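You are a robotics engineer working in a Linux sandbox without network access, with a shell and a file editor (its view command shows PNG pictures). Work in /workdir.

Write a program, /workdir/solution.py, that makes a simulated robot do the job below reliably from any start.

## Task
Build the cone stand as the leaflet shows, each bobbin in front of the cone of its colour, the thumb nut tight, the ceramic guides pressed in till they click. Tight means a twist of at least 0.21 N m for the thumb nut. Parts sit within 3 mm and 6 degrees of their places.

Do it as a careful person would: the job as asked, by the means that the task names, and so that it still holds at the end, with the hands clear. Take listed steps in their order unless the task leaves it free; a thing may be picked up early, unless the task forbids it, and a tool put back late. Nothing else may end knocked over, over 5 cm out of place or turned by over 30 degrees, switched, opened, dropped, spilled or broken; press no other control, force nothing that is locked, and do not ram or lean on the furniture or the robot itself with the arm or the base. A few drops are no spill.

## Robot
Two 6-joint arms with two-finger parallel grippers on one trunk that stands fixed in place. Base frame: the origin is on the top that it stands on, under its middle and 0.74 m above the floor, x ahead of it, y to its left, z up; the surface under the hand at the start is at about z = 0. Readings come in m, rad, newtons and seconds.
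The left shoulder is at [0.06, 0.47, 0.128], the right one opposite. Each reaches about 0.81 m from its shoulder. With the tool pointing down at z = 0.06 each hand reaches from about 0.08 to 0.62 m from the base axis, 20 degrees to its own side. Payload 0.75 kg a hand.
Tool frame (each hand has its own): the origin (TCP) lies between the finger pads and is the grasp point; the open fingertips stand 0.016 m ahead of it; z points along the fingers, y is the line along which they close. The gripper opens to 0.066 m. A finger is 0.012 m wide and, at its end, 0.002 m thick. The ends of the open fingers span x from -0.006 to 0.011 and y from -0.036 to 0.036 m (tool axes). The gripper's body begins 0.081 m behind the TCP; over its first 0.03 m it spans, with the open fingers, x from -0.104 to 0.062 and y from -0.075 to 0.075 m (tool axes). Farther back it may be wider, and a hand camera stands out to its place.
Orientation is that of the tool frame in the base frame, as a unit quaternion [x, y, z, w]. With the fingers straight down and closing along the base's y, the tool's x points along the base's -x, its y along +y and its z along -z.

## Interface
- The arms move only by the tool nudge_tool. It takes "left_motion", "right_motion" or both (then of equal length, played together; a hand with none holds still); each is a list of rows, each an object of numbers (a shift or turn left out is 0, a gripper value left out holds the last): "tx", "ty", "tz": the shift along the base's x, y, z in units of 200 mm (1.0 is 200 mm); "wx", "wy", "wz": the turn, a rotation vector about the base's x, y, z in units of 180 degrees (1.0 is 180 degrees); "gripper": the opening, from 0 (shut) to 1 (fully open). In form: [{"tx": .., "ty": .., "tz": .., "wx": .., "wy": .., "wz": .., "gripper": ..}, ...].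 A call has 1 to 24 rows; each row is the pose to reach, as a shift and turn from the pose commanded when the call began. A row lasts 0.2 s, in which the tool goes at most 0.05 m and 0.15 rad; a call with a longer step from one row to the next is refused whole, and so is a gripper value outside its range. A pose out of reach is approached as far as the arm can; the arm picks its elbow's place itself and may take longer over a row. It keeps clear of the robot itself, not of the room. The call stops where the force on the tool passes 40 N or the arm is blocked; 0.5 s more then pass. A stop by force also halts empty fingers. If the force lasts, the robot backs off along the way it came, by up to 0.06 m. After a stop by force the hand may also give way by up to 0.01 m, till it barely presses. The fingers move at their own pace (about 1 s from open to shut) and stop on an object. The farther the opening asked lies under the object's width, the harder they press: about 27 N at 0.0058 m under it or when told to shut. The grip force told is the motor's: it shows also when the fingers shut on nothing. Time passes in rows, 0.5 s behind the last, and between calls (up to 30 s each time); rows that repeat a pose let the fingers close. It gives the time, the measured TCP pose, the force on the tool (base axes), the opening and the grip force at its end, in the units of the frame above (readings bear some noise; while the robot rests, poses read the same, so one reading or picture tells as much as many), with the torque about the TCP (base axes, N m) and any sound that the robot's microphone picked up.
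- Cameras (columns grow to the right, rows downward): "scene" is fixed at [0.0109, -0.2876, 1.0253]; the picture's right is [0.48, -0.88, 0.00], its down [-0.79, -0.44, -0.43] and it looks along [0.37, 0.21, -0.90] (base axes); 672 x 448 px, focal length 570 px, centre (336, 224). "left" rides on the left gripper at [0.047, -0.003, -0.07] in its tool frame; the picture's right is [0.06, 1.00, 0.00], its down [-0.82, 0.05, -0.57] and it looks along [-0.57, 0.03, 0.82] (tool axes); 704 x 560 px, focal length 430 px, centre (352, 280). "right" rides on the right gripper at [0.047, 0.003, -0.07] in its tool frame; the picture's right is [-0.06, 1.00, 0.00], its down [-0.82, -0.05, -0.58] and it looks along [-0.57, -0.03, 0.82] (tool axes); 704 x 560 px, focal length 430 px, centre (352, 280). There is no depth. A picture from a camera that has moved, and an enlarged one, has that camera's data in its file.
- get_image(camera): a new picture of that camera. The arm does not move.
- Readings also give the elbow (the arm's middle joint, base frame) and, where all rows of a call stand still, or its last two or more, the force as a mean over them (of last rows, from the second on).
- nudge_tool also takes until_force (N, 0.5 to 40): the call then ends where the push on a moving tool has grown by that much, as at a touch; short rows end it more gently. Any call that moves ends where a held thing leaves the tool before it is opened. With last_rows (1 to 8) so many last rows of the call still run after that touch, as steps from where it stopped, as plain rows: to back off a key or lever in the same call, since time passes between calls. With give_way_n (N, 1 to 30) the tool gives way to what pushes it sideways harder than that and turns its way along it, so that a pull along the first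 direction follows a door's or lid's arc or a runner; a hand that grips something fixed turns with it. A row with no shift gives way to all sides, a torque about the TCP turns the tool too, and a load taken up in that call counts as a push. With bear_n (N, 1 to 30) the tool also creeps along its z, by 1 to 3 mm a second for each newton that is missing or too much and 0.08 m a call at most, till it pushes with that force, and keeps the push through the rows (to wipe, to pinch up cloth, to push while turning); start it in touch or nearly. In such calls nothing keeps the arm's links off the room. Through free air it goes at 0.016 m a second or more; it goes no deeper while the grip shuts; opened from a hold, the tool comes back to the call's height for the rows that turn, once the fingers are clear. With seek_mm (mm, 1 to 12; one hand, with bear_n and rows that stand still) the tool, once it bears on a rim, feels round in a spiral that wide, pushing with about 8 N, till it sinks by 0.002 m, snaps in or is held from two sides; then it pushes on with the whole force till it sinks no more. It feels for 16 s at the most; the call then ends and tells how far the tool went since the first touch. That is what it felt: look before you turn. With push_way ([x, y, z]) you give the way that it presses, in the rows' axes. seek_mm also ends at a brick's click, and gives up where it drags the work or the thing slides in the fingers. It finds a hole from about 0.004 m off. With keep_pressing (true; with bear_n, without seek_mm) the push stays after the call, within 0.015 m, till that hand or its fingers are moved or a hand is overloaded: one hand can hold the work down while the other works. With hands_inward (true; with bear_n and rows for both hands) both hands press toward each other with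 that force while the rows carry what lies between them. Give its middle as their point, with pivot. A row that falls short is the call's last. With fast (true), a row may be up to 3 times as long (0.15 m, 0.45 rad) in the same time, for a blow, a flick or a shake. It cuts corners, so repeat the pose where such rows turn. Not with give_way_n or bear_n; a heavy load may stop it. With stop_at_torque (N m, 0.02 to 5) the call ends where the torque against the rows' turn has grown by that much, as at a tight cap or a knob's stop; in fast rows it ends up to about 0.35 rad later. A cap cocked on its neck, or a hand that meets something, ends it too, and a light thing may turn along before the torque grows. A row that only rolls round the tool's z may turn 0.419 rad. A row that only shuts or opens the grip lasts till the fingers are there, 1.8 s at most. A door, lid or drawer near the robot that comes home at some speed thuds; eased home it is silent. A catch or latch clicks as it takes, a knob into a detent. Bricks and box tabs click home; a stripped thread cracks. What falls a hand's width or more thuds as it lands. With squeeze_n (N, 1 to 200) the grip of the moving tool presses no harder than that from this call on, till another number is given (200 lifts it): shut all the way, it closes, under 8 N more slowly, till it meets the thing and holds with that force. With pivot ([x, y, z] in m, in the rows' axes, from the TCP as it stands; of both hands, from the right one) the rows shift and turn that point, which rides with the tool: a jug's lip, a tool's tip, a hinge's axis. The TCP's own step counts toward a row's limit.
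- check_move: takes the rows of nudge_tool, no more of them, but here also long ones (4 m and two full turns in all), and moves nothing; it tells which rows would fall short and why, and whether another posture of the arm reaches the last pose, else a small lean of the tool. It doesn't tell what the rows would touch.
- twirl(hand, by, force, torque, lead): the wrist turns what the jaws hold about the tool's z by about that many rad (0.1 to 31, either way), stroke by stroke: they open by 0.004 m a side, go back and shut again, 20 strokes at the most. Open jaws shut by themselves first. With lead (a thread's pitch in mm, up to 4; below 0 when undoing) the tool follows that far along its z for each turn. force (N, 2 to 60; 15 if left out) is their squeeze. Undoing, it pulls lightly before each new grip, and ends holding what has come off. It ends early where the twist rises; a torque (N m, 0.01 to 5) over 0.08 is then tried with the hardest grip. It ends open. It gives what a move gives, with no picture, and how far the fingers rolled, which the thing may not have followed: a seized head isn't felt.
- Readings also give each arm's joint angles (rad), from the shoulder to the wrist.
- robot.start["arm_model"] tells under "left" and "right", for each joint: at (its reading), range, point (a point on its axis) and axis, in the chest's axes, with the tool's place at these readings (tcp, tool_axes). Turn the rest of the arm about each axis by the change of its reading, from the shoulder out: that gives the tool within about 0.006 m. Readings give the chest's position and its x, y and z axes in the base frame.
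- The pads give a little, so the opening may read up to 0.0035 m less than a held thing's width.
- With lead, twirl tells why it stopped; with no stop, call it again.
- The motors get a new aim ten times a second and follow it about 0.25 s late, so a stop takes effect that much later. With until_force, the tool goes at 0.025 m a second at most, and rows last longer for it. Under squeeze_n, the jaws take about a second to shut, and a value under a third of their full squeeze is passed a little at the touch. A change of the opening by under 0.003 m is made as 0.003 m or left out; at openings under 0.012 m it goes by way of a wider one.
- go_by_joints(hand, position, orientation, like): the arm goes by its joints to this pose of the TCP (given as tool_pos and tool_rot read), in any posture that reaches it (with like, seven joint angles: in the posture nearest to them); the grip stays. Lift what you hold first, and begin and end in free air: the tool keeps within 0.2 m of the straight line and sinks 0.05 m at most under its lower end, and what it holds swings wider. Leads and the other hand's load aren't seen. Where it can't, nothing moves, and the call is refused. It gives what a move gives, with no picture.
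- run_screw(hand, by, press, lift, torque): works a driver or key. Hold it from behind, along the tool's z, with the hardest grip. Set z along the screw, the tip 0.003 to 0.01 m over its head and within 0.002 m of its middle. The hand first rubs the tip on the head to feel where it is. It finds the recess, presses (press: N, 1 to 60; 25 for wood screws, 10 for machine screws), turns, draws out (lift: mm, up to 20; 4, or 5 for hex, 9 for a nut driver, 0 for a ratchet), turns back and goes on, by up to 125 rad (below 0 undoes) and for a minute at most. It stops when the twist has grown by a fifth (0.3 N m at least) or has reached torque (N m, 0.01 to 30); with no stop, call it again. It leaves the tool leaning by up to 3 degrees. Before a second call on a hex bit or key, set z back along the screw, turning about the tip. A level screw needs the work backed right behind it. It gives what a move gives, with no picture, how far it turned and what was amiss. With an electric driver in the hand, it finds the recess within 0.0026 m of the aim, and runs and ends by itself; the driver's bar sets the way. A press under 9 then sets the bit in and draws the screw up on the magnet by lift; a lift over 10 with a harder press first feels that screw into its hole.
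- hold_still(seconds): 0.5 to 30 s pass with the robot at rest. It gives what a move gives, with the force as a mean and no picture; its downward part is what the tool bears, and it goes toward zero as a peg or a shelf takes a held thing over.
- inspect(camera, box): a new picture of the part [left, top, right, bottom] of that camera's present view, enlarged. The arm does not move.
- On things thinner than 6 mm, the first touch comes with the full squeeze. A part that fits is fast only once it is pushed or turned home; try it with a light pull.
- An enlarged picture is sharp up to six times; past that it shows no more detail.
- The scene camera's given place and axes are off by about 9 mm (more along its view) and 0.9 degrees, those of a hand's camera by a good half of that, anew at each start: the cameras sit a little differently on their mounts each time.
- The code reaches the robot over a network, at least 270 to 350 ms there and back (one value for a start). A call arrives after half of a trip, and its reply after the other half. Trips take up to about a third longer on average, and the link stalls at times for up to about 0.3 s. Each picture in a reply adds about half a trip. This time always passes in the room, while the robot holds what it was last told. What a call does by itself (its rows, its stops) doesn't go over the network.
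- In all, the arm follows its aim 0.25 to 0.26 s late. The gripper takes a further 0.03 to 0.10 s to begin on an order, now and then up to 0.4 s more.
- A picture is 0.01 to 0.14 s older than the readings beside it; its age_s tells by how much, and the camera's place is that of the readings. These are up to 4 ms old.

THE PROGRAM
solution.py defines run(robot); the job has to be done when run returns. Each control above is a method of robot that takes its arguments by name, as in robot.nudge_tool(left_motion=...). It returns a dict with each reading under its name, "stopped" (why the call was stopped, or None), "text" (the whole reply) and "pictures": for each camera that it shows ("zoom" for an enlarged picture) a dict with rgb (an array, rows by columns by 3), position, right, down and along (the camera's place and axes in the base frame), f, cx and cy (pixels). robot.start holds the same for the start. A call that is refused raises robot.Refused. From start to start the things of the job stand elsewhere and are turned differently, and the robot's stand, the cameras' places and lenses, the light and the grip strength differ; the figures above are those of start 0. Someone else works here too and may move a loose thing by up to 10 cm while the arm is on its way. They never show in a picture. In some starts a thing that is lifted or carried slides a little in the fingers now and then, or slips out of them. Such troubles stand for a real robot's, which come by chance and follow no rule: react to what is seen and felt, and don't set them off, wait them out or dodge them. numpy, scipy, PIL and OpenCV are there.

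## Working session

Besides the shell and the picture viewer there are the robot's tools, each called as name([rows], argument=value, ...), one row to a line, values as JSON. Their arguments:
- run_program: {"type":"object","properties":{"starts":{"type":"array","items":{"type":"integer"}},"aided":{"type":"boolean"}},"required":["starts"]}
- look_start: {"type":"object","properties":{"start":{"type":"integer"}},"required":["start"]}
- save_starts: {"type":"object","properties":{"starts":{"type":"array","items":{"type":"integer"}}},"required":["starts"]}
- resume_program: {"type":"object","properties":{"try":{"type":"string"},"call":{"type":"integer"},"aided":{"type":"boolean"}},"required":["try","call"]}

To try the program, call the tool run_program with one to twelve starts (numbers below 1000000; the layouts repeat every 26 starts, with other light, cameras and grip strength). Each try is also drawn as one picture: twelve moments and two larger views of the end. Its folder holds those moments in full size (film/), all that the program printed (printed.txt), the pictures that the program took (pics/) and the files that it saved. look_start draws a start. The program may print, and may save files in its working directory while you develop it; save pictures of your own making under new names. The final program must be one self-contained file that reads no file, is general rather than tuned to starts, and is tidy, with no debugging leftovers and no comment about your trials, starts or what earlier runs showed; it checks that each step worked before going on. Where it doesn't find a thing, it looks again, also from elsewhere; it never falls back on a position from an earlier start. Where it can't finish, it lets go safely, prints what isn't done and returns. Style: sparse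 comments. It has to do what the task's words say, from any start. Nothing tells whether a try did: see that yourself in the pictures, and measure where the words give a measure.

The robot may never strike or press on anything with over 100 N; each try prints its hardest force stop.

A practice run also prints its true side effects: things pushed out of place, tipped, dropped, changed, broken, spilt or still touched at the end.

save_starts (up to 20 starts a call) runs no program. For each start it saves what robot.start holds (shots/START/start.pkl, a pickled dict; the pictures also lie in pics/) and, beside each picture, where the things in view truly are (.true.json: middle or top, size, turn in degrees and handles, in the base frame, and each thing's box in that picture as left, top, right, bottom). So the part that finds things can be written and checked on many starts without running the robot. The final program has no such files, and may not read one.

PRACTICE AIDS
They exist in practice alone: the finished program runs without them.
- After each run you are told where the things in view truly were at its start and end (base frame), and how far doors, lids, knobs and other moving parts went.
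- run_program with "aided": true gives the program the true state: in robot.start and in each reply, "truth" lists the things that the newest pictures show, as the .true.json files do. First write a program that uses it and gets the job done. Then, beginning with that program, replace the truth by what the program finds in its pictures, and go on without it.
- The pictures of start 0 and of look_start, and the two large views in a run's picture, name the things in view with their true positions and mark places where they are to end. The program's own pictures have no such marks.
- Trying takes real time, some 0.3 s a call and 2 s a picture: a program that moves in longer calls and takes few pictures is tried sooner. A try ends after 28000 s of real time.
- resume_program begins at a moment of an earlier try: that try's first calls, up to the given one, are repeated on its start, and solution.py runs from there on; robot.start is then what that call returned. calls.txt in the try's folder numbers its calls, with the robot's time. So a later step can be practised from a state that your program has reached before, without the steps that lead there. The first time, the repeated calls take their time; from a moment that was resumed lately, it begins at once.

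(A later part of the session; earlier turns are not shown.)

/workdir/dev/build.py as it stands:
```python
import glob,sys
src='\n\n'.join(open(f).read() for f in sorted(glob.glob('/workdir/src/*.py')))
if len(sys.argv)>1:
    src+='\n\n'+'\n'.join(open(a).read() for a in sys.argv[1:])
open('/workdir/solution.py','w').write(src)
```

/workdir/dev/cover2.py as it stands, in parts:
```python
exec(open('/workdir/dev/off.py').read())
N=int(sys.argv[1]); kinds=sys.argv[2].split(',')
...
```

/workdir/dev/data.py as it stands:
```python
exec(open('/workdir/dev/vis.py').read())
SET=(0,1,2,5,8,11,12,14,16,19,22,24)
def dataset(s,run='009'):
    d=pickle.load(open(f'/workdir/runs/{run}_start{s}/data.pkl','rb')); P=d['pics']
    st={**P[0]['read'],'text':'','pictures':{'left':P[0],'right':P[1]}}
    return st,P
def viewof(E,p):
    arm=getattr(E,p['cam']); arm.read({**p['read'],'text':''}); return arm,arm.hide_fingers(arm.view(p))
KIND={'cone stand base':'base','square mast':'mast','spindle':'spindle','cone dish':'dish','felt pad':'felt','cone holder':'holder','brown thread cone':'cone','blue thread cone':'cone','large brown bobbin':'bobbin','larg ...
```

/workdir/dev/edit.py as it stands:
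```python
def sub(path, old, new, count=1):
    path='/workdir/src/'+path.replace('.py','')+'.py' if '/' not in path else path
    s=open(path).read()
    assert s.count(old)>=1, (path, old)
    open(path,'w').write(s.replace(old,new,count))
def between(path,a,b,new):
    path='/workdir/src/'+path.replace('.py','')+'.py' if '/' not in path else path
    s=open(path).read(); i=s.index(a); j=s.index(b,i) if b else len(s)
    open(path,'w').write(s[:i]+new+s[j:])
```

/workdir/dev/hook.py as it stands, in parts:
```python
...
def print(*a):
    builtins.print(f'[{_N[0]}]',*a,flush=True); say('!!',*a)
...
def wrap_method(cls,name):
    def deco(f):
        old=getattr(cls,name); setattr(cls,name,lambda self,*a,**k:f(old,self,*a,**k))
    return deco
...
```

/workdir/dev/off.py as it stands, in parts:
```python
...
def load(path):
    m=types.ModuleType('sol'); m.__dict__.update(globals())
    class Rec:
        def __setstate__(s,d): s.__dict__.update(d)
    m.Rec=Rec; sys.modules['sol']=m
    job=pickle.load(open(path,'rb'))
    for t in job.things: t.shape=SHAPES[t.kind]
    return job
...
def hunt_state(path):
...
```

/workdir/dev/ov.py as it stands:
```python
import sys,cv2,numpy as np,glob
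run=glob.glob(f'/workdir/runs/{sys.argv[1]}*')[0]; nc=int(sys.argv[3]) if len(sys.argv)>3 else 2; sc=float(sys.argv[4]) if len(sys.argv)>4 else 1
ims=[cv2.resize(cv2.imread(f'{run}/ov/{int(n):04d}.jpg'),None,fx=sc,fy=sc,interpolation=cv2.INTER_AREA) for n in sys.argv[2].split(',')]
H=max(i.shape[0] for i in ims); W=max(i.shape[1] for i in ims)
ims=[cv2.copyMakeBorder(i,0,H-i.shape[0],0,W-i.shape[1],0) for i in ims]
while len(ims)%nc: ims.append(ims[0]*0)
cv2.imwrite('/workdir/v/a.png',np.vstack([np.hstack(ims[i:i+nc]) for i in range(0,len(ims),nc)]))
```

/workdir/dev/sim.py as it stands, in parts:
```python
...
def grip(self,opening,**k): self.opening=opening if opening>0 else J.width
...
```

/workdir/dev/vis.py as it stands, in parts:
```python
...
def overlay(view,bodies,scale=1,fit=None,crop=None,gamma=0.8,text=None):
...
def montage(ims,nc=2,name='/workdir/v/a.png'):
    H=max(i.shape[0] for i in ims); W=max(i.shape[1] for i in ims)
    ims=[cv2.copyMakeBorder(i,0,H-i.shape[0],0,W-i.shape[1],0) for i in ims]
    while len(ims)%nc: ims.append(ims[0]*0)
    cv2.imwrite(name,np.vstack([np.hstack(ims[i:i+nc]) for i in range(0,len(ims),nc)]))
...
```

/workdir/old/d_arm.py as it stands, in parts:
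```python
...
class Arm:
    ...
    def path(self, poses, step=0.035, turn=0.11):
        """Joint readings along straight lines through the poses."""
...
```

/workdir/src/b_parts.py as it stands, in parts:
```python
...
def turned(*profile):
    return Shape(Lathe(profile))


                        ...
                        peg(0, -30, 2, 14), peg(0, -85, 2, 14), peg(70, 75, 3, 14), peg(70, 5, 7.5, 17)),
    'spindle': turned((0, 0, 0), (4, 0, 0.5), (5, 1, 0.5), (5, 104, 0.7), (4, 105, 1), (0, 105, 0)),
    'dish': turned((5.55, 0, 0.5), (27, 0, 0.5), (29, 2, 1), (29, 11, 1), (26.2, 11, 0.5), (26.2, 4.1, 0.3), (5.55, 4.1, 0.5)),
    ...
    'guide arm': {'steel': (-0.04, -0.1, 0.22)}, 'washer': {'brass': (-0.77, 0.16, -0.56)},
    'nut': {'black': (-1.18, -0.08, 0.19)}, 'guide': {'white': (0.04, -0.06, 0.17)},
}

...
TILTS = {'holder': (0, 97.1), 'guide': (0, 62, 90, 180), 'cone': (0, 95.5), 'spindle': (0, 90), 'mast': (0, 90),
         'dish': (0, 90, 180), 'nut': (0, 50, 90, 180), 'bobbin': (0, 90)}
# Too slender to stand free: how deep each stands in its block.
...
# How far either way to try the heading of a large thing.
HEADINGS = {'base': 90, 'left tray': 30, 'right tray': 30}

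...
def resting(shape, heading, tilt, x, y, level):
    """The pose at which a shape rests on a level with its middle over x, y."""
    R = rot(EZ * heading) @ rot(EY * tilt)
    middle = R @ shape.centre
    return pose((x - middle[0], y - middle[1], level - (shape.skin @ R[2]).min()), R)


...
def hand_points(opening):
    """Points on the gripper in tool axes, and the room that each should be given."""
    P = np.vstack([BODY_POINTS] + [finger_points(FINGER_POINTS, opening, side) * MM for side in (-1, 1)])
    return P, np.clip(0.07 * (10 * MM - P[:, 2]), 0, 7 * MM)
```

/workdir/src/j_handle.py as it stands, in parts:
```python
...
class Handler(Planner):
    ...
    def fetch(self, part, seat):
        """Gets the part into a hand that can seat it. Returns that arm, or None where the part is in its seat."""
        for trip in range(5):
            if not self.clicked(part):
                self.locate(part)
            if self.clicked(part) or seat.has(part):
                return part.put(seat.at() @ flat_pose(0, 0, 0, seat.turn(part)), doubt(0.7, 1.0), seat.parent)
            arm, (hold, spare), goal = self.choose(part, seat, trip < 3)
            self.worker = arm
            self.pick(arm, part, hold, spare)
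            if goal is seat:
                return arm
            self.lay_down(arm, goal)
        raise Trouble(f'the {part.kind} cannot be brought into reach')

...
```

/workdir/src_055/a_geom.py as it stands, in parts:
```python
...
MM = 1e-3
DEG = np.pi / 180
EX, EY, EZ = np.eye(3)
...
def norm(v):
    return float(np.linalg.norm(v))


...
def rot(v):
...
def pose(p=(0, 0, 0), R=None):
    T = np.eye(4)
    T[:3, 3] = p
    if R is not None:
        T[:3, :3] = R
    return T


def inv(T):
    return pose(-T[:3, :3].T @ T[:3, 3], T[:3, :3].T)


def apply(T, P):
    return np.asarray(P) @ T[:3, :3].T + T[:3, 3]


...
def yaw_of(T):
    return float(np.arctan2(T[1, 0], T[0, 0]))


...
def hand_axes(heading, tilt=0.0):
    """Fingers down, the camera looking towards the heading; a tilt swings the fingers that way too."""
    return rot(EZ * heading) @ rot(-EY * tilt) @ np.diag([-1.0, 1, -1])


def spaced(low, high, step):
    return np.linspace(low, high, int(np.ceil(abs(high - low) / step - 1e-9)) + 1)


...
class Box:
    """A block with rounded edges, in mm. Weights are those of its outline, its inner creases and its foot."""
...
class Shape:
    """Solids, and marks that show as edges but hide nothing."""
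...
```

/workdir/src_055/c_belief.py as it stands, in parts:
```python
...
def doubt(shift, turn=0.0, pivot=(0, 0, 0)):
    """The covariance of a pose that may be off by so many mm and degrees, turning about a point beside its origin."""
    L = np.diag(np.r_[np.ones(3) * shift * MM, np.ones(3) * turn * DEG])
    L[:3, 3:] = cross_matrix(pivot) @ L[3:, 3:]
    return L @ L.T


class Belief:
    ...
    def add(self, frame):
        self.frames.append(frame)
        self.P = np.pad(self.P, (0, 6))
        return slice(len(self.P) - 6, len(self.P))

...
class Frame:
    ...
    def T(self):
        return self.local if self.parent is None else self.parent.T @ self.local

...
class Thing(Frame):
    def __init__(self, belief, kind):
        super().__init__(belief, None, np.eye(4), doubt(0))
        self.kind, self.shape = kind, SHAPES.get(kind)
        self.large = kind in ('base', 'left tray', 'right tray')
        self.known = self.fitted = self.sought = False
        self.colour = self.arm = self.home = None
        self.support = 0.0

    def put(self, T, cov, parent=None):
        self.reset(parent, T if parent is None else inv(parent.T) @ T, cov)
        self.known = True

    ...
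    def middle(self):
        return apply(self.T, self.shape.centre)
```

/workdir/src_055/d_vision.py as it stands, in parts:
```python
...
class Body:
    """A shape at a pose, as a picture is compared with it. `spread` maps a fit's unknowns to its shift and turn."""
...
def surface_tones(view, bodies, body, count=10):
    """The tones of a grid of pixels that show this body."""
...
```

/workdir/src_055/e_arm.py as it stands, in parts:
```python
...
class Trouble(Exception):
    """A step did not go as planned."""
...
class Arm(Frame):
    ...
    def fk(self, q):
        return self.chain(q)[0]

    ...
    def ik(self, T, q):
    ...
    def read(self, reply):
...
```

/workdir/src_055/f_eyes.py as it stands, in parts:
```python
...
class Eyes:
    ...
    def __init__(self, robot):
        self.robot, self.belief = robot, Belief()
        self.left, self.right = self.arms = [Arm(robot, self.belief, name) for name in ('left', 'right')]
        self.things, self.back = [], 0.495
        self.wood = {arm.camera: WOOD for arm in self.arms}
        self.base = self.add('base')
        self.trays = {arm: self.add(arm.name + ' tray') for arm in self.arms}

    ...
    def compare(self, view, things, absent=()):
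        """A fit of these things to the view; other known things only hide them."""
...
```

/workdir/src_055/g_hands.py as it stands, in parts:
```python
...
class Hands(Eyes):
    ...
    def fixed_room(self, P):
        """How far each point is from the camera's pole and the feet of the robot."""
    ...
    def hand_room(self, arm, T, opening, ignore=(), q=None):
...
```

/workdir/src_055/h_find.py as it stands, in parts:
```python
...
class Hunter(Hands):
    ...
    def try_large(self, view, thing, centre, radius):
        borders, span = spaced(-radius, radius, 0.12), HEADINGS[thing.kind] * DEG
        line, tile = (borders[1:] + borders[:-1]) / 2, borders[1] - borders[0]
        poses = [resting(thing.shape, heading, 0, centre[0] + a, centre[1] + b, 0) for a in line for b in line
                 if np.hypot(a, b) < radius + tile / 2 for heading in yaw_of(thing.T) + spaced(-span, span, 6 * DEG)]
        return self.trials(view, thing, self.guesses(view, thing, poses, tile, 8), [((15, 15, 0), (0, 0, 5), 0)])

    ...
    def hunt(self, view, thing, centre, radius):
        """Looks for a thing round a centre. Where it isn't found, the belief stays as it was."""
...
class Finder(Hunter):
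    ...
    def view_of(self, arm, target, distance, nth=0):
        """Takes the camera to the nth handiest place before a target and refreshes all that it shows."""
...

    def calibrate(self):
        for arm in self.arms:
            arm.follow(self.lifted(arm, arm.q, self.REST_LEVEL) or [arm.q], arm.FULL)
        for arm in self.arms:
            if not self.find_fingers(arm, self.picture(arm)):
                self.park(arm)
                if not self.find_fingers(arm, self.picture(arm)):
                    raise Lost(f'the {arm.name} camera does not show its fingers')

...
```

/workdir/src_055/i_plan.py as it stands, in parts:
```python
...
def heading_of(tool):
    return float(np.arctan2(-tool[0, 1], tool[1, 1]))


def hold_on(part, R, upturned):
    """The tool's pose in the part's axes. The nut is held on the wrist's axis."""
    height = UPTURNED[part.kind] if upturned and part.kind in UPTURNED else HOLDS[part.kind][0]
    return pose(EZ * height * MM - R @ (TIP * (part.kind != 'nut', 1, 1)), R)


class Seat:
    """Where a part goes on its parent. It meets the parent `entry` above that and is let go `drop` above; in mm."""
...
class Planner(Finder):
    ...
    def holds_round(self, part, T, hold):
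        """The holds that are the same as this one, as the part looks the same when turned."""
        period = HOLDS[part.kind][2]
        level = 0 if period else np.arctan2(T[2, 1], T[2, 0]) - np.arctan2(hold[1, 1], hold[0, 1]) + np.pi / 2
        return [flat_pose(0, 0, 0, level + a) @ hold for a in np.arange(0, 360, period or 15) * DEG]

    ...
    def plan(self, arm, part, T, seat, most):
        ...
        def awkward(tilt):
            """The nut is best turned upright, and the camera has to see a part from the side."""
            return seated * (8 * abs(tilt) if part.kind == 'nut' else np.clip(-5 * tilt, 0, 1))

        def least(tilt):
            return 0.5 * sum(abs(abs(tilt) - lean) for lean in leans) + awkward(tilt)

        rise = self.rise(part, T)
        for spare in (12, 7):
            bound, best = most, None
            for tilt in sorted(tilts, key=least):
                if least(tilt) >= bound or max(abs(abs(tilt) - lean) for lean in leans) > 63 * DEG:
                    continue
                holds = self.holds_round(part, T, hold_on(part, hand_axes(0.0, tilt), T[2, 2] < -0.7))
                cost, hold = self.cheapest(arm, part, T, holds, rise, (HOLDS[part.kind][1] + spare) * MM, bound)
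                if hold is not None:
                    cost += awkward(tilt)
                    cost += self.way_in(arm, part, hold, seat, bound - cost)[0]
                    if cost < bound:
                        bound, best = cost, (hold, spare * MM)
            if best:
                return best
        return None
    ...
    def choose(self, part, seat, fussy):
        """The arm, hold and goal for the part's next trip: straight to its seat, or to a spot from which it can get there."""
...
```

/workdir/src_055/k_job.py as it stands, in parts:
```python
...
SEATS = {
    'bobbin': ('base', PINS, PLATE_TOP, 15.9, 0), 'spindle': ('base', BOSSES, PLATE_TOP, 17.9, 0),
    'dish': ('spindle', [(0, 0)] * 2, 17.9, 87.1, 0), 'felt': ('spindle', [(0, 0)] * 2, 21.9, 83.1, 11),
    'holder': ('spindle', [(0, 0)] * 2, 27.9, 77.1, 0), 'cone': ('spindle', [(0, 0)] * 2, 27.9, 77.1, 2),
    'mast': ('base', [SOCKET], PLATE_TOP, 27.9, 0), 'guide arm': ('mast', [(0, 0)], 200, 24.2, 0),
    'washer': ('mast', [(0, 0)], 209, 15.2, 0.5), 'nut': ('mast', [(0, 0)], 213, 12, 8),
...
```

```bash
cd /workdir && for d in runs/0{25,27,32,35,36,52,55}_*; do awk -v d=$(basename $d) '/checkpoint base/{a=1} a&&/FOUND/{printf "%s %s\n",d,$0} a&&/slipped/{printf "%s %s\n",d,$0}' $d/log.txt; done | cut -c1-110 | sed 's/_start/ /; s/  */ /g' | head -90
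```

```text
025 106 [49] FOUND bobbin [ 354. -325. 13.] tilt 0 blue
025 110 [48] FOUND bobbin [ 366. -337. 13.] tilt 0 blue
025 110 [83] FOUND guide [ 346. -274. 18.] tilt 90 white
025 111 [73] FOUND guide [ 331. -401. 18.] tilt 90 white
025 111 [374] FOUND guide [ 329. -398. 18.] tilt 90 white
025 111 [463] FOUND nut [217. 13. 30.] tilt 90 black
025 111 [494] FOUND guide [ 330. -397. 17.] tilt 90 white
025 111 [524] FOUND nut [ 224. -449. 15.] tilt 86 black
025 111 [547] FOUND nut [ 224. -440. 15.] tilt 86 black
025 111 [568] FOUND nut [ 224. -448. 15.] tilt 86 black
025 120 [50] FOUND bobbin [ 334. -348. 13.] tilt 0 blue
025 120 [422] FOUND spindle [149. 60. 4.] tilt 90 steel
025 123 [290] FOUND holder [262. 334. 13.] tilt 97 white
025 125 [92] FOUND bobbin [ 416. -381. 12.] tilt 0 blue
027 130 [83] FOUND guide [ 397. -400. 17.] tilt 0 white
027 133 [29] FOUND spindle [350. 119. 61.] tilt 0 steel
027 133 [123] FOUND spindle [343. 104. 60.] tilt 0 steel
027 133 [351] FOUND nut [ 446. -296. 18.] tilt 0 black
027 139 [65] FOUND bobbin [ 372. -356. 13.] tilt 0 blue
027 139 !! the dish slipped in the fingers; trying again
027 139 [246] FOUND dish [269. 27. 30.] tilt 83 black
027 139 [262] FOUND dish [222. 7. 29.] tilt 105 black
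027 139 [284] FOUND dish [231. 8. 29.] tilt 100 black
027 139 [318] FOUND dish [ 97. -75. 42.] tilt 95 black
027 139 [332] FOUND dish [ -23. -101. 33.] tilt 106 black
027 147 [717] FOUND nut [ 217. -386. 16.] tilt 90 black
032 157 !! the cone slipped in the fingers; trying again
032 157 [320] FOUND cone [411. 207. 31.] tilt 96 brown
032 157 !! the cone slipped in the fingers; trying again
032 162 [386] FOUND right tray [ 320. -256. 19.] tilt 0 wood
032 162 [387] FOUND guide [ 274. -217. 18.] tilt 90 white
032 163 !! the spindle slipped in the fingers; trying again
032 163 [127] FOUND felt [301. 73. 20.] tilt 0 red
032 163 [129] FOUND spindle [366. -27. 56.] tilt 2 steel
032 163 [167] FOUND cone [466. 24. 44.] tilt 0 brown
032 163 [200] FOUND spindle [467. -78. 35.] tilt 90 steel
032 163 [219] FOUND spindle [ 464. -108. 53.] tilt 1 steel
032 163 [220] FOUND cone [471. -5. 50.] tilt 0 brown
032 163 [228] FOUND spindle [ 475. -111. 42.] tilt 90 steel
032 163 [250] FOUND spindle [ 522. -162. 19.] tilt 90 steel
032 163 [251] FOUND cone [471. 12. 50.] tilt 0 brown
032 163 [287] FOUND guide [ 328. -396. 18.] tilt 90 white
032 163 [295] FOUND spindle [451. -69. 62.] tilt 13 steel
032 163 [333] FOUND left tray [393. 39. 15.] tilt 0 wood
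032 163 [381] FOUND holder [343. 203. 15.] tilt 97 white
032 163 [387] FOUND felt [285. -27. 20.] tilt 0 red
032 163 [436] FOUND holder [344. 207. 14.] tilt 97 white
032 163 [462] FOUND holder [332. 112. 28.] tilt 0 white
032 163 [778] FOUND guide [ 327. -398. 18.] tilt 90 white
032 165 [380] FOUND guide arm [ 285. -330. 21.] tilt 1 steel
032 178 [239] FOUND holder [342. 262. 27.] tilt 0 white
032 178 [609] FOUND guide [ 303. -213. 18.] tilt 90 white
032 179 [601] FOUND guide [ 318. -256. 17.] tilt 90 white
035 208 [55] FOUND bobbin [ 408. -472. 15.] tilt 0 brown
035 216 [324] FOUND holder [270. 334. 13.] tilt 98 white
035 216 [331] FOUND holder [331. 261. 28.] tilt 0 white
035 221 [246] FOUND holder [251. 353. 27.] tilt 0 white
035 228 [68] FOUND base [228. -88. 20.] tilt 0 olive
036 241 [600] FOUND guide [ 342. -471. 18.] tilt 90 white
036 249 !! the spindle slipped in the fingers; trying again
036 249 [178] FOUND left tray [457. 30. 15.] tilt 0 wood
036 249 [181] FOUND spindle [359. -42. 64.] tilt 13 steel
036 249 [231] FOUND dish [452. 36. 35.] tilt 10 black
036 249 [262] FOUND left tray [ 353. -410. 15.] tilt 0 wood
036 249 [271] FOUND dish [ 533. -303. 20.] tilt 28 black
036 249 [303] FOUND left tray [ 353. -409. 15.] tilt 0 wood
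036 249 [312] FOUND dish [ 578. -321. 29.] tilt 89 black
036 249 [334] FOUND dish [ 582. -317. 29.] tilt 92 black
036 249 [368] FOUND dish [ 577. -286. 30.] tilt 93 black
036 249 [488] FOUND dish [72. 50. 69.] tilt 90 black
036 249 [590] FOUND dish [515. 176. 31.] tilt 68 black
036 250 [51] FOUND base [221. -60. 20.] tilt 0 olive
036 250 [453] FOUND holder [250. 281. 25.] tilt 0 white
036 250 [507] FOUND holder [262. 372. 20.] tilt 24 white
052 262 !! the guide arm slipped in the fingers; trying again
052 262 [404] FOUND guide arm [ 300. -300. 20.] tilt 0 steel
052 262 [511] FOUND nut [ 401. -328. 17.] tilt 0 black
052 276 [78] FOUND bobbin [ 334. -397. 14.] tilt 0 blue
052 276 [672] FOUND guide [ 315. -306. 19.] tilt 90 white
052 284 !! the washer slipped in the fingers; trying again
055 287 !! the guide arm slipped in the fingers; trying again
055 300 !! the cone slipped in the fingers; trying again
055 303 [219] FOUND holder [342. 258. 27.] tilt 0 white
055 303 !! the felt slipped in the fingers; trying again
055 303 [315] FOUND felt [229. 44. 13.] tilt 19 red
055 307 !! the washer slipped in the fingers; trying again
055 307 [473] FOUND washer [ 497. -268. 2.] tilt 0 brass
055 309 [65] FOUND base [225. -84. 20.] tilt 0 olive
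055 309 [559] FOUND guide [ 319. -255. 18.] tilt 90 white
```

```bash
cd /workdir && for d in runs/0{52,55}_*; do awk -v d=$(basename $d) '/checkpoint base/{a=1} !a&&/FOUND/&&!/tray|base/{printf "%s %s\n",d,$0}' $d/log.txt; done | cut -c1-110 | sed 's/_start/ /; s/  */ /g' | awk '{k=$1" "$2; $1="";$2="";$3="";$4=""; o[k]=o[k]";"$0} END{for(k in o) print k,o[k]}' | sed 's/  */ /g' | sort | cut -c1-260
```

```text
052 262 ; bobbin [ 352. -324. 14.] tilt 0 blue; nut [ 426. -244. 18.] tilt 0 black; holder [277. 390. 12.] tilt 98 white
052 265 ; holder [279. 198. 28.] tilt 0 white; holder [499. 13. 12.] tilt 97 white
052 266 ; bobbin [ 365. -339. 14.] tilt 0 blue; guide [ 348. -276. 19.] tilt 90 white; holder [281. 302. 26.] tilt 0 white; holder [290. 371. 13.] tilt 97 white
052 267 ; bobbin [ 343. -458. 14.] tilt 0 blue; guide [ 331. -401. 18.] tilt 90 white; holder [248. 257. 27.] tilt 0 white
052 268 ; guide [ 339. -369. 18.] tilt 0 white; guide [ 345. -319. 18.] tilt 0 white; dish [364. 299. 14.] tilt 0 black; holder [270. 250. 27.] tilt 0 white; holder [268. 337. 12.] tilt 98 white
052 271 ; guide [ 344. -370. 18.] tilt 0 white; holder [288. 184. 27.] tilt 0 white; holder [263. 277. 12.] tilt 98 white
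052 272 ; cone [470. 240. 51.] tilt 1 blue
052 275 ; bobbin [ 394. -465. 14.] tilt 0 brown
052 276 ; bobbin [ 328. -351. 14.] tilt 1 blue; guide [ 313. -310. 19.] tilt 90 white; guide [ 337. -238. 18.] tilt 0 white; holder [263. 373. 22.] tilt 24 white; holder [249. 281. 27.] tilt 0 white
052 279 ; holder [262. 336. 12.] tilt 97 white
052 282 ; nut [ 436. -180. 18.] tilt 0 black; guide [ 369. -238. 18.] tilt 0 white; guide [ 387. -188. 18.] tilt 90 white; holder [291. 341. 27.] tilt 0 white; holder [203. 400. 13.] tilt 98 white
052 284 ; guide [ 374. -355. 18.] tilt 0 white; guide [ 358. -395. 18.] tilt 90 white; holder [197. 243. 13.] tilt 98 white
055 286 ; bobbin [ 391. -522. 14.] tilt 0 brown; guide [ 394. -399. 18.] tilt 0 white; holder [258. 250. 27.] tilt 0 white
055 287 ; holder [418. 198. 26.] tilt 0 white; cone [466. 259. 50.] tilt 1 blue
055 289 ; nut [ 446. -298. 18.] tilt 0 black; holder [277. 248. 27.] tilt 0 white; holder [231. 309. 27.] tilt 0 white
055 290 ; cone [453. 88. 49.] tilt 0 brown
055 295 ; bobbin [ 368. -358. 14.] tilt 0 blue; dish [390. 344. 14.] tilt 0 black
055 296 ; bobbin [ 383. -458. 14.] tilt 0 blue; nut [ 422. -352. 18.] tilt 0 black
055 299 ; holder [251. 350. 27.] tilt 0 white
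055 300 ; holder [270. 407. 27.] tilt 0 white
055 303 ; nut [ 429. -277. 18.] tilt 0 black; guide [ 345. -282. 17.] tilt 62 white; holder [293. 282. 26.] tilt 0 white
055 307 ; bobbin [ 381. -359. 14.] tilt 0 blue; bobbin [ 379. -402. 14.] tilt 0 brown; cone [437. 354. 50.] tilt 1 blue
055 309 ; guide [ 319. -253. 18.] tilt 90 white; holder [254. 273. 27.] tilt 0 white
```

```bash
cd /workdir && grep -n "track\|FOUND\|found\|!!" runs/055_start307/log.txt | head -14 | cut -c1-150; tail -42 runs/055_start307/log.txt | cut -c1-150 | head -32; python3 dev/ov.py 055_start307 6,8,472,476 2 0.8
```

```text
1:  [7] track 0.93 z2.0 0.0s 
3:  [7] FOUND base [337. -60.  20.] tilt 0 olive
5:  [9] track 0.68 z1.4 0.1s base68
7:  [9] FOUND right tray [ 363. -345.   19.] tilt 0 wood
8:  [11] track 0.85 z2.0 0.7s base82 righ90 mast87 guid83 wash79 nut80 guid71 guid74 MISS bobbin 0.21 MISS bobbin 0.14
11:  [12] FOUND bobbin [ 381. -359.   14.] tilt 0 blue
14:  [13] FOUND bobbin [ 379. -402.   14.] tilt 0 brown
15:  [15] track 0.83 z1.4 0.4s base83 righ87 bobb73 bobb76 guid83 nut80 guid80 guid80
17:  [18] track 0.83 z1.4 0.0s 
19:  [18] FOUND left tray [357. 230.  15.] tilt 0 wood
20:  [20] track 0.81 z1.8 0.6s base55 left89 spin69 spin70 dish81 dish76 felt79 felt85 hold74 cone82 MISS cone -0.11
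30:  [23] not found cone
31:  [25] track 0.79 z2.5 0.6s left76 spin57 dish83 dish85 felt80 hold78 hold73 cone77 MISS cone -0.09
32:  [27] track 0.79 z1.4 0.7s left71 spin50 dish75 dish84 cone79 MISS cone -0.04
  [472] track 0.82 z1.1 0.5s base73 righ87 nut75 guid77 dish82 felt54 cone69
   [473] trials washer n1 0.3s [(np.float64(0.7), 0), (np.float64(0.6), 0)]
   [473] trials washer n6 0.9s [(np.float64(0.7), 1), (np.float64(0.33), 2), (np.float64(0.29), 93), (np.float64(0.18), 65)]
   [473] try_part washer at [ 480. -266.   20.] 3.4s
  [473] FOUND washer [ 497. -268.    2.] tilt 0 brass
    off [-290.2 -196.8 -223.1] tilt 0.1
!! no hand can get at the washer; trying again
  474 grip 65.9
  [477] track 0.87 z1.2 0.3s righ91 wash88 nut71
    off [-290.4 -197.5 -223.8] tilt 0.1
!! no hand can get at the washer; trying again
  478 grip 65.9
  [481] track 0.82 z1.0 0.2s righ88 wash86 nut72
    off [-290.4 -197.5 -223.9] tilt 0.1
!! no hand can get at the washer; trying again
  482 grip 65.9
  [485] track 0.85 z1.5 0.3s righ87 wash87 nut68
    off [-290.4 -197.5 -223.8] tilt 0.1
!! no hand can get at the washer; trying again
  486 grip 65.9
  [489] track 0.84 z1.3 0.2s righ93 wash86 nut66
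    off [-290.4 -197.5 -223.9] tilt 0.2
!! no hand can get at the washer; trying again
  490 grip 65.9
  [493] track 0.86 z0.7 0.3s righ91 wash87 nut68
    off [-290.4 -197.5 -223.9] tilt 0.2
!! no hand can get at the washer; trying again
  494 grip 65.9
  [497] track 0.84 z1.1 0.3s righ88 wash88 nut76
    off [-290.4 -197.5 -223.9] tilt 0.2
!! no hand can get at the washer; trying again
  498 grip 65.9[ WARN:0@0.018] global loadsave.cpp:275 findDecoder imread_('/workdir/runs/055_start307/ov/0006.jpg'): can't open/read file: check file path/integrity
Traceback (most recent call last):
  File "/workdir/dev/ov.py", line 3, in <module>
    ims=[cv2.resize(cv2.imread(f'{run}/ov/{int(n):04d}.jpg'),None,fx=sc,fy=sc,interpolation=cv2.INTER_AREA) for n in sys.argv[2].split(',')]
         ~~~~~~~~~~^^^^^^^^^^^^^^^^^^^^^^^^^^^^^^^^^^^^^^^^^^^^^^^^^^^^^^^^^^^^^^^^^^^^^^^^^^^^^^^^^^^^^^^^
cv2.error: OpenCV(4.12.0) /io/opencv/modules/imgproc/src/resize.cpp:4208: error: (-215:Assertion failed) !ssize.empty() in function 'resize'
```

View /workdir/v/a.png

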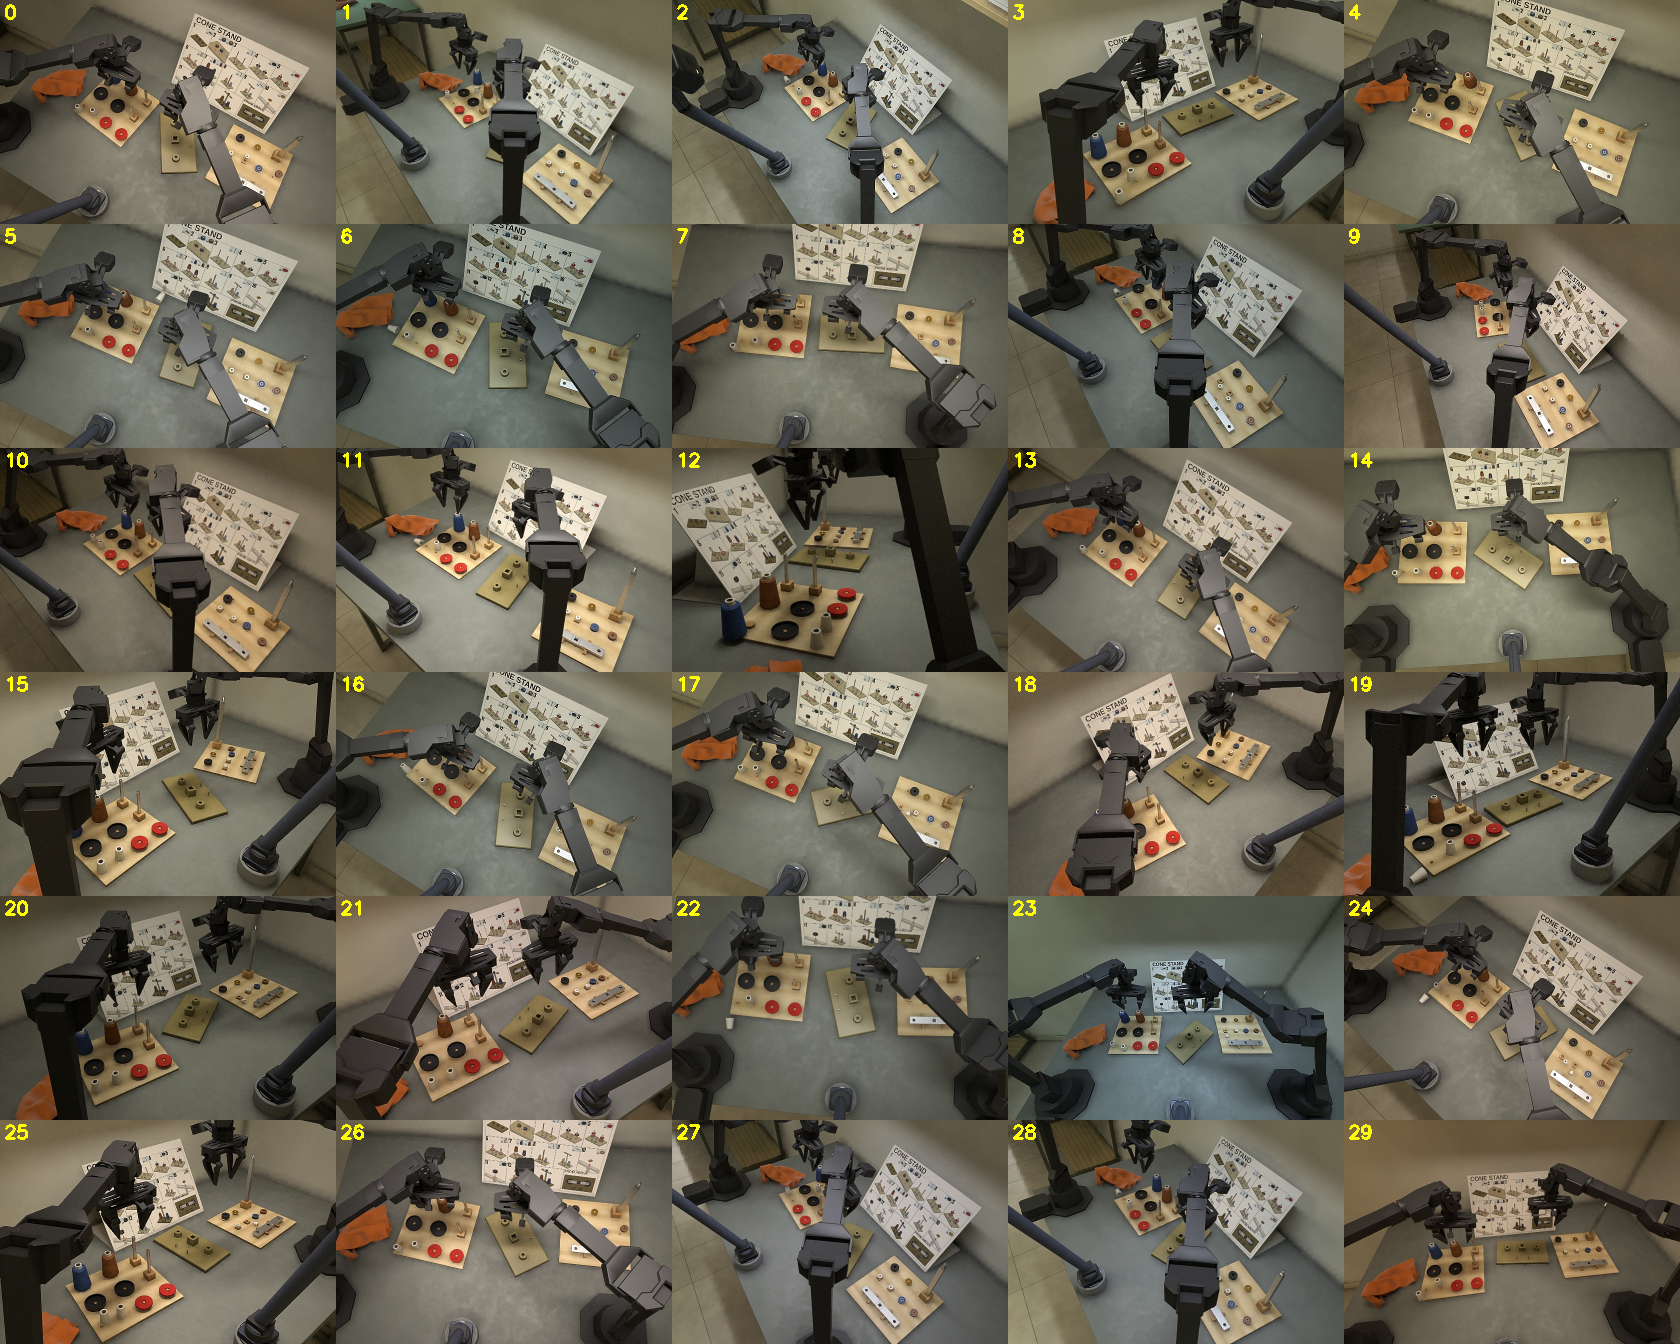

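```bash
cd /workdir && python3 dev/ov.py 055_start307 7,472 2 0.7
```

```text
(no output)
```

View /workdir/v/a.png

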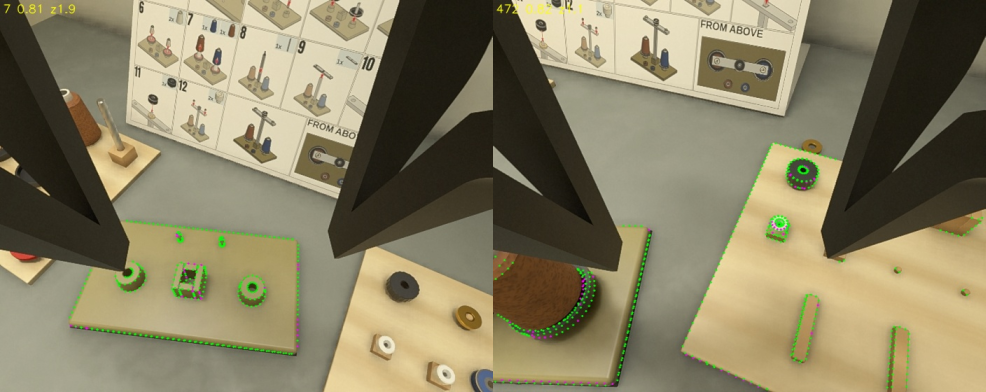

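```bash
cd /workdir && python3 - <<'E'
exec(open('/workdir/dev/edit.py').read())
sub('b_parts',"""    'spindle': turned(""","""    'leaflet': Shape(Box((0, -210, 0), (2, 210, 297), 0, (1, 1, 1))),
    'spindle': turned(""")
sub('b_parts',"""'guide': {'white': (0.04, -0.06, 0.17)},
""","""'guide': {'white': (0.04, -0.06, 0.17)}, 'leaflet': {'paper': (0, -0.07, 0.15)},
""")
sub('b_parts',"'bobbin': (0, 90)}","'bobbin': (0, 90), 'leaflet': (30,)}")
sub('b_parts',"'right tray': 30}","'right tray': 30, 'leaflet': 18}")
sub('c_belief',"self.large = kind in ('base', 'left tray', 'right tray')","self.large = kind in HEADINGS")
sub('h_find',"""        poses = [resting(thing.shape, heading, 0, centre[0] + a, centre[1] + b, 0) for a in line for b in line
                 if np.hypot(a, b) < radius + tile / 2 for heading in yaw_of(thing.T) + spaced(-span, span, 6 * DEG)]""",
"""        poses = [resting(thing.shape, heading, tilt * DEG, centre[0] + a, centre[1] + b, 0) for a in line for b in line
                 if np.hypot(a, b) < radius + tile / 2 for tilt in TILTS.get(thing.kind, (0,))
                 for heading in yaw_of(thing.T) + spaced(-span, span, 6 * DEG)]""")
E
cat > dev/leaf.py <<'E'
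exec(open('/workdir/dev/off.py').read())
J,A,w,centre,radius,v=hunt_state('/workdir/runs/055_start307/ck/0472_hunt7.pk')
L=J.add('leaflet'); t=time.time(); back=J.back
print(J.hunt(v,L,(0.62,-0.1),0.12),L.T[:3,3],yaw_of(L.T)/DEG,L.support,time.time()-t)
ims=[overlay(v,[Body(L.shape,L.T)],0.7)]
fit=J.compare(v,[L]); print((surface_tones(v,fit.bodies,fit.bodies[0],20)-J.wood[v.camera]).mean(0),np.median(surface_tones(v,fit.bodies,fit.bodies[0],20)-J.wood[v.camera],0))
w.put(resting(w.shape,0,0,.497,-.268,0),doubt(1,1)); seat=Seat(J.placed['mast',0],0,0,209,15.2,.5)
for b in (.51,.53,.55,.62):
    J.back=b
    try: r=J.choose(w,seat,True); h=r[1][0]; print(b,type(r[2]).__name__,np.arctan2(-h[2,0],-h[2,2])/DEG,heading_of(w.T@h)/DEG)
    except NoWay as e: print(b,e)
montage(ims,1)
E
export OMP_NUM_THREADS=1; python3 dev/leaf.py
```

```text
True [ 0.53 -0.01  0.  ] 3.6853224790067403 0.2924350165875924 1.1850664615631104
[-0.05 -0.08  0.15] [ 0.14 -0.09  0.2 ]
0.51 Seat -7.500000000000651 165.00000000006224
0.53 Seat -0.0 165.00000000006224
0.55 Seat -0.0 165.00000000006224
0.62 Seat -0.0 -0.0
```

```bash
cd /workdir && cat > dev/leaf2.py <<'E'
exec(open('/workdir/dev/off.py').read())
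J,A,w,centre,radius,v=hunt_state('/workdir/runs/055_start307/ck/0472_hunt7.pk')
seat=Seat(J.placed['mast',0],0,0,209,15.2,.5); tr=J.trays[J.right]
for x,z in ((.492,0),(.494,0),(.497,0),(.497,-.0008),(.494,-.0008)):
  w.put(resting(w.shape,0,0,x,-.268,z),doubt(1,1)); out=[]
  for b in (x+.017,.55,.62):
    J.back=b
    try: r=J.choose(w,seat,True); h=r[1][0]; out.append((b,type(r[2]).__name__,round(np.arctan2(-h[2,0],-h[2,2])/DEG),round(heading_of(w.T@h)/DEG)))
    except NoWay as e: out.append((b,'no'))
  print(x,z,np.round(apply(inv(tr.T),w.middle)*1e3,1),out)
E
export OMP_NUM_THREADS=1; python3 dev/leaf2.py
```

```text
0.492 0 [126.   74.5   2.7] [(0.509, 'Seat', -8, -180), (0.55, 'Seat', 8, 0), (0.62, 'Seat', 0, 0)]
0.494 0 [128.   74.4   2.7] [(0.511, 'Seat', -8, -180), (0.55, 'Seat', 8, 0), (0.62, 'Seat', 0, 15)]
0.497 0 [131.   74.4   2.7] [(0.514, 'Spot', -8, 165), (0.55, 'Seat', 0, 165), (0.62, 'Seat', 0, 15)]
0.497 -0.0008 [131.   74.4   1.9] [(0.514, 'no'), (0.55, 'no'), (0.62, 'Seat', 0, 0)]
0.494 -0.0008 [128.   74.4   1.9] [(0.511, 'no'), (0.55, 'no'), (0.62, 'Seat', 0, 0)]
```

View /workdir/v/a.png

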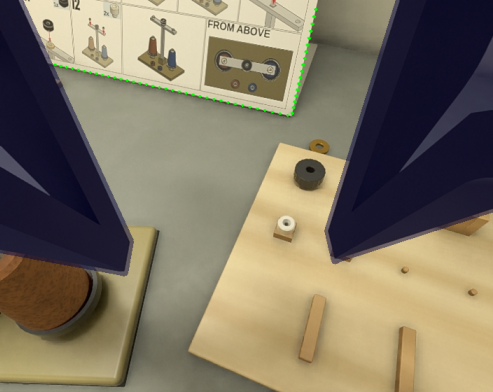

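```bash
cd /workdir && python3 - <<'E'
exec(open('/workdir/dev/edit.py').read())
sub('i_plan',"        for spare in (12, 7):\n","        for spare, higher in ((12, 0), (7, 0), (7, 1.3)):\n")
sub('i_plan',"""                holds = self.holds_round(part, T, hold_on(part, hand_axes(0.0, tilt), T[2, 2] < -0.7))
""","""                holds = [pose(T[2, :3] * higher * MM) @ hold
                         for hold in self.holds_round(part, T, hold_on(part, hand_axes(0.0, tilt), T[2, 2] < -0.7))]
""")
sub('f_eyes',"        self.base = self.add('base')\n","        self.base, self.leaflet = self.add('base'), self.add('leaflet')\n")
sub('h_find',"""    def calibrate(self):
""","""    def find_leaflet(self):
        \"\"\"Frees the room that was kept for the leaflet, as far as it is not needed.\"\"\"
        for nth in (0, 3):
            view = not self.leaflet.known and self.view_of(self.right, (0.45, -0.1, 0), 0.37, nth)
            if view:
                self.hunt(view, self.leaflet, (0.6, -0.1), 0.17)

    def calibrate(self):
""")
sub('j_handle',"""            arm, (hold, spare), goal = self.choose(part, seat, trip < 3)
""","""            try:
                arm, (hold, spare), goal = self.choose(part, seat, trip < 3)
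            except NoWay:
                self.find_leaflet()
                raise
""")
E
export OMP_NUM_THREADS=1; python3 dev/leaf2.py; cat > dev/bar.py <<'E'
exec(open('/workdir/dev/off.py').read())
J=load(glob.glob('/workdir/runs/055_start290/ck/*guidearm0.pkl')[0]); p=[t for t in J.things if t.kind=='guide arm'][0]; A=J.right
for x in (.18,.2,.22,.24,.26):
  for cant in (0,10):
    T=resting(p.shape,np.pi/2,0,x,-.46,0); out=[]
    for h in J.holds_round(p,T,hold_on(p,hand_axes(0,0),False)):
        tool=T@h; tool=pose(tool[:3,3],rot(EY*cant*DEG)@tool[:3,:3]); q=A.ik(tool,np.r_[A.q_home[0]-.8,0,2.2,0,1.5,heading_of(tool)*-1])
        out.append(np.round(q,2)); out.append(round(J.hand_room(A,tool,.036,[p,*J.trays.values()],q)*1e3,1))
    print(x,cant,*out)
print(A.limits)
E
python3 dev/bar.py
```

```text
0.492 0 [126.   74.5   2.7] [(0.509, 'Seat', 23, 0), (0.55, 'Seat', 8, 0), (0.62, 'Seat', 0, 0)]
0.494 0 [128.   74.4   2.7] [(0.511, 'Seat', 23, 0), (0.55, 'Seat', 8, 0), (0.62, 'Seat', 0, 15)]
0.497 0 [131.   74.4   2.7] [(0.514, 'Seat', 23, 0), (0.55, 'Seat', 0, 165), (0.62, 'Seat', 0, 15)]
0.497 -0.0008 [131.   74.4   1.9] [(0.514, 'Spot', -8, 165), (0.55, 'Seat', 0, 165), (0.62, 'Seat', 0, 0)]
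0.494 -0.0008 [128.   74.4   1.9] [(0.511, 'Spot', -8, -180), (0.55, 'Seat', 8, 0), (0.62, 'Seat', 0, 0)]
0.18 0 [ 0.12 -0.55  2.83 -0.    0.86 -1.45] -67.2 [ 0.05 -0.55  2.84  0.    0.86  1.62] -66.8
0.18 10 [ 0.09 -0.38  2.74  0.02  0.96 -1.49] -48.4 [ 0.04 -0.38  2.74  0.01  0.96  1.6 ] -48.1
0.2 0 [ 0.1  -0.46  2.78 -0.    0.82 -1.47] -48.4 [ 0.04 -0.46  2.78  0.    0.82  1.61] -48.2
0.2 10 [ 0.08 -0.3   2.68  0.02  0.94 -1.5 ] -30.2 [ 0.03 -0.3   2.68  0.01  0.94  1.6 ] -30.0
0.22 0 [ 0.09 -0.37  2.72 -0.    0.79 -1.48] -29.1 [ 0.04 -0.37  2.72  0.    0.79  1.61] -28.9
0.22 10 [ 0.07 -0.23  2.62  0.01  0.93 -1.51] -11.3 [ 0.03 -0.23  2.62  0.01  0.93  1.59] -11.2
0.24 0 [ 0.08 -0.29  2.66 -0.    0.78 -1.49] -9.6 [ 0.03 -0.3   2.66  0.    0.78  1.6 ] -9.4
0.24 10 [ 0.07 -0.17  2.55  0.01  0.93 -1.52] -0.9 [ 0.03 -0.17  2.55  0.01  0.93  1.59] -0.9
0.26 0 [ 0.07 -0.22  2.59 -0.    0.77 -1.5 ] 2.3 [ 0.03 -0.23  2.6   0.    0.77  1.6 ] 2.3
0.26 10 [ 0.06 -0.11  2.48  0.01  0.94 -1.52] -0.9 [ 0.02 -0.11  2.49  0.01  0.94  1.59] -0.9
[[-3.05  3.05]
 [-1.82  1.22]
 [ 0.03  3.11]
 [-3.05  3.05]
 [-1.83  2.2 ]
 [-3.05  3.05]]
```

```bash
cd /workdir && cat >> dev/bar.py <<'E'
print(A.shoulder,J.left.shoulder)
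T=resting(p.shape,np.pi/2,0,.2,-.46,0); tool=T@hold_on(p,hand_axes(0,0),False); P,m=hand_points(.036); P=apply(tool,P); r=J.fixed_room(P)-m; print(r.min(),P[r.argmin()],J.pole)
for d in sorted(glob.glob('/workdir/runs/05[25]_*'))[::3]:
    J=load(glob.glob(d+'/ck/*_base.pkl')[0]); print(d[-3:],np.round(J.right.shoulder*1e3),np.round(J.left.shoulder*1e3),np.round([t for t in J.things if t.kind=='guide arm'][0].middle*1e3))
E
export OMP_NUM_THREADS=1; python3 dev/bar.py | tail -10
```

```text
[ 0.06 -0.47  0.13] [0.06 0.47 0.13]
-0.048443094841245135 [ 0.13 -0.47  0.1 ] [-0.03 -0.29  0.96]
262 [  60. -470.  128.] [ 60. 470. 128.] [ 297. -303.   21.]
267 [  60. -470.  128.] [ 60. 470. 128.] [ 285. -420.   21.]
272 [  60. -470.  128.] [ 60. 470. 128.] [ 295. -439.   21.]
279 [  60. -470.  128.] [ 60. 470. 128.] [ 273. -378.   21.]
286 [  60. -470.  128.] [ 60. 470. 128.] [ 299. -420.   21.]
290 [  60. -470.  128.] [ 60. 470. 128.] [ 299. -421.   22.]
299 [  60. -470.  128.] [ 60. 470. 128.] [ 288. -324.   21.]
304 [  60. -470.  128.] [ 60. 470. 128.] [ 271. -353.   21.]
```

```bash
cd /workdir && cat > dev/moved.py <<'E'
exec(open('/workdir/dev/off.py').read())
for d in sorted(sum((glob.glob(f'/workdir/runs/{r}_*') for r in sys.argv[1:]),[])):
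    s=int(d.split('start')[1]); ck=glob.glob(d+'/ck/*_base.pkl')
    if not ck: continue
    try: J=load(ck[0])
    except Exception as e: continue
    truth=[]
    for k in (s%26,s%26+26):
        for f in glob.glob(f'/workdir/shots/{k}/pics/*.true.json'): truth+=json.load(open(f))['things']
    out=[]; key={'guide':'ceramic','guide arm':'guide arm','cone':'thread cone','base':'base'}
    for t in truth:
        kind=next((k for k in ('guide arm','bobbin','spindle','dish','felt','holder','mast','washer','nut','base','cone','guide') if k in t['name']),None)
        if kind is None or 'tray' in t['name']: continue
        c=np.array(t['centre'][:2]); own=[x.middle[:2] for x in J.things if x.kind==kind and x.known]
        if own and min(norm(o-c) for o in own)>.018:
            o=min(own,key=lambda o:norm(o-c)); out.append(f'{kind} {np.round(c*1e3)} -> {np.round(o*1e3)}')
    if out: print(d[-12:],s%26,*set(out))
E
export OMP_NUM_THREADS=1; python3 dev/moved.py 032 035 036 052 055
```

```text
036_start250 16 spindle [409. 114.] -> [375.  84.] dish [357. 299.] -> [341. 274.] spindle [330. 126.] -> [298. 104.] holder [268. 369.] -> [259. 353.] felt [260. 210.] -> [236. 194.] dish [343. 210.] -> [319. 186.] felt [248. 133.] -> [216. 118.] cone [427. 197.] -> [401. 165.] holder [257. 277.] -> [238. 262.] cone [441. 286.] -> [423. 253.]
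```

```bash
cd /workdir && cat > dev/drop.py <<'E'
"""development only: lets parts fall on their way"""
_S=int(os.getcwd().split('start')[-1]); _R=np.random.default_rng(_S)
_STEPS=[(k,s) for k,seat in SEATS.items() for s in range(len(seat[1]))]
_DROP={_STEPS[i] for i in _R.permutation(len(_STEPS))[:4]}; _ARMED=[None]
@wrap_method(Job,'step')
def _(old,self,kind,side):
    _ARMED[0]=(kind,side) if (kind,side) in _DROP else None
    old(self,kind,side)
@wrap_method(Arm,'follow')
def _(old,self,path,*a,**k):
    if self.load and _ARMED[0] and norm(self.fk(path[-1])[:2,3]-self.fk(self.q)[:2,3])>.1:
        _ARMED[0]=None; n=1+int(len(path)*0.75*_R.random()**1.5)
        old(self,path[:n],*a,**k)
        print('DROP',self.load.kind,np.round(self.load.middle*1e3))
        self.grip(min(self.opening+.008,self.FULL)); self.grip(0)
        raise Trouble(f'the {self.load.kind} slipped in the fingers')
    return old(self,path,*a,**k)
@wrap_method(Job,'place_base')
def _(old,self):
    old(self)
    if _S%2:
        self.find_leaflet(); print('leaflet',self.leaflet.known,np.round(self.leaflet.T[:3,3]*1e3),round(yaw_of(self.leaflet.T)/DEG),round(self.back*1e3))
E
export OMP_NUM_THREADS=1; python3 dev/build.py && timeout 500 python3 dev/sim.py n 1 3 | tail -3; python3 dev/build.py dev/hook.py dev/drop.py
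```

```text
3 25s slide304 c0.60 bob15 bob8 spi15 spi23 dis23 dis38 fel15 fel30 hol23 hol30 con23 con30 mas-0 gui8 was8 nut-0 gui15 gui-0
```

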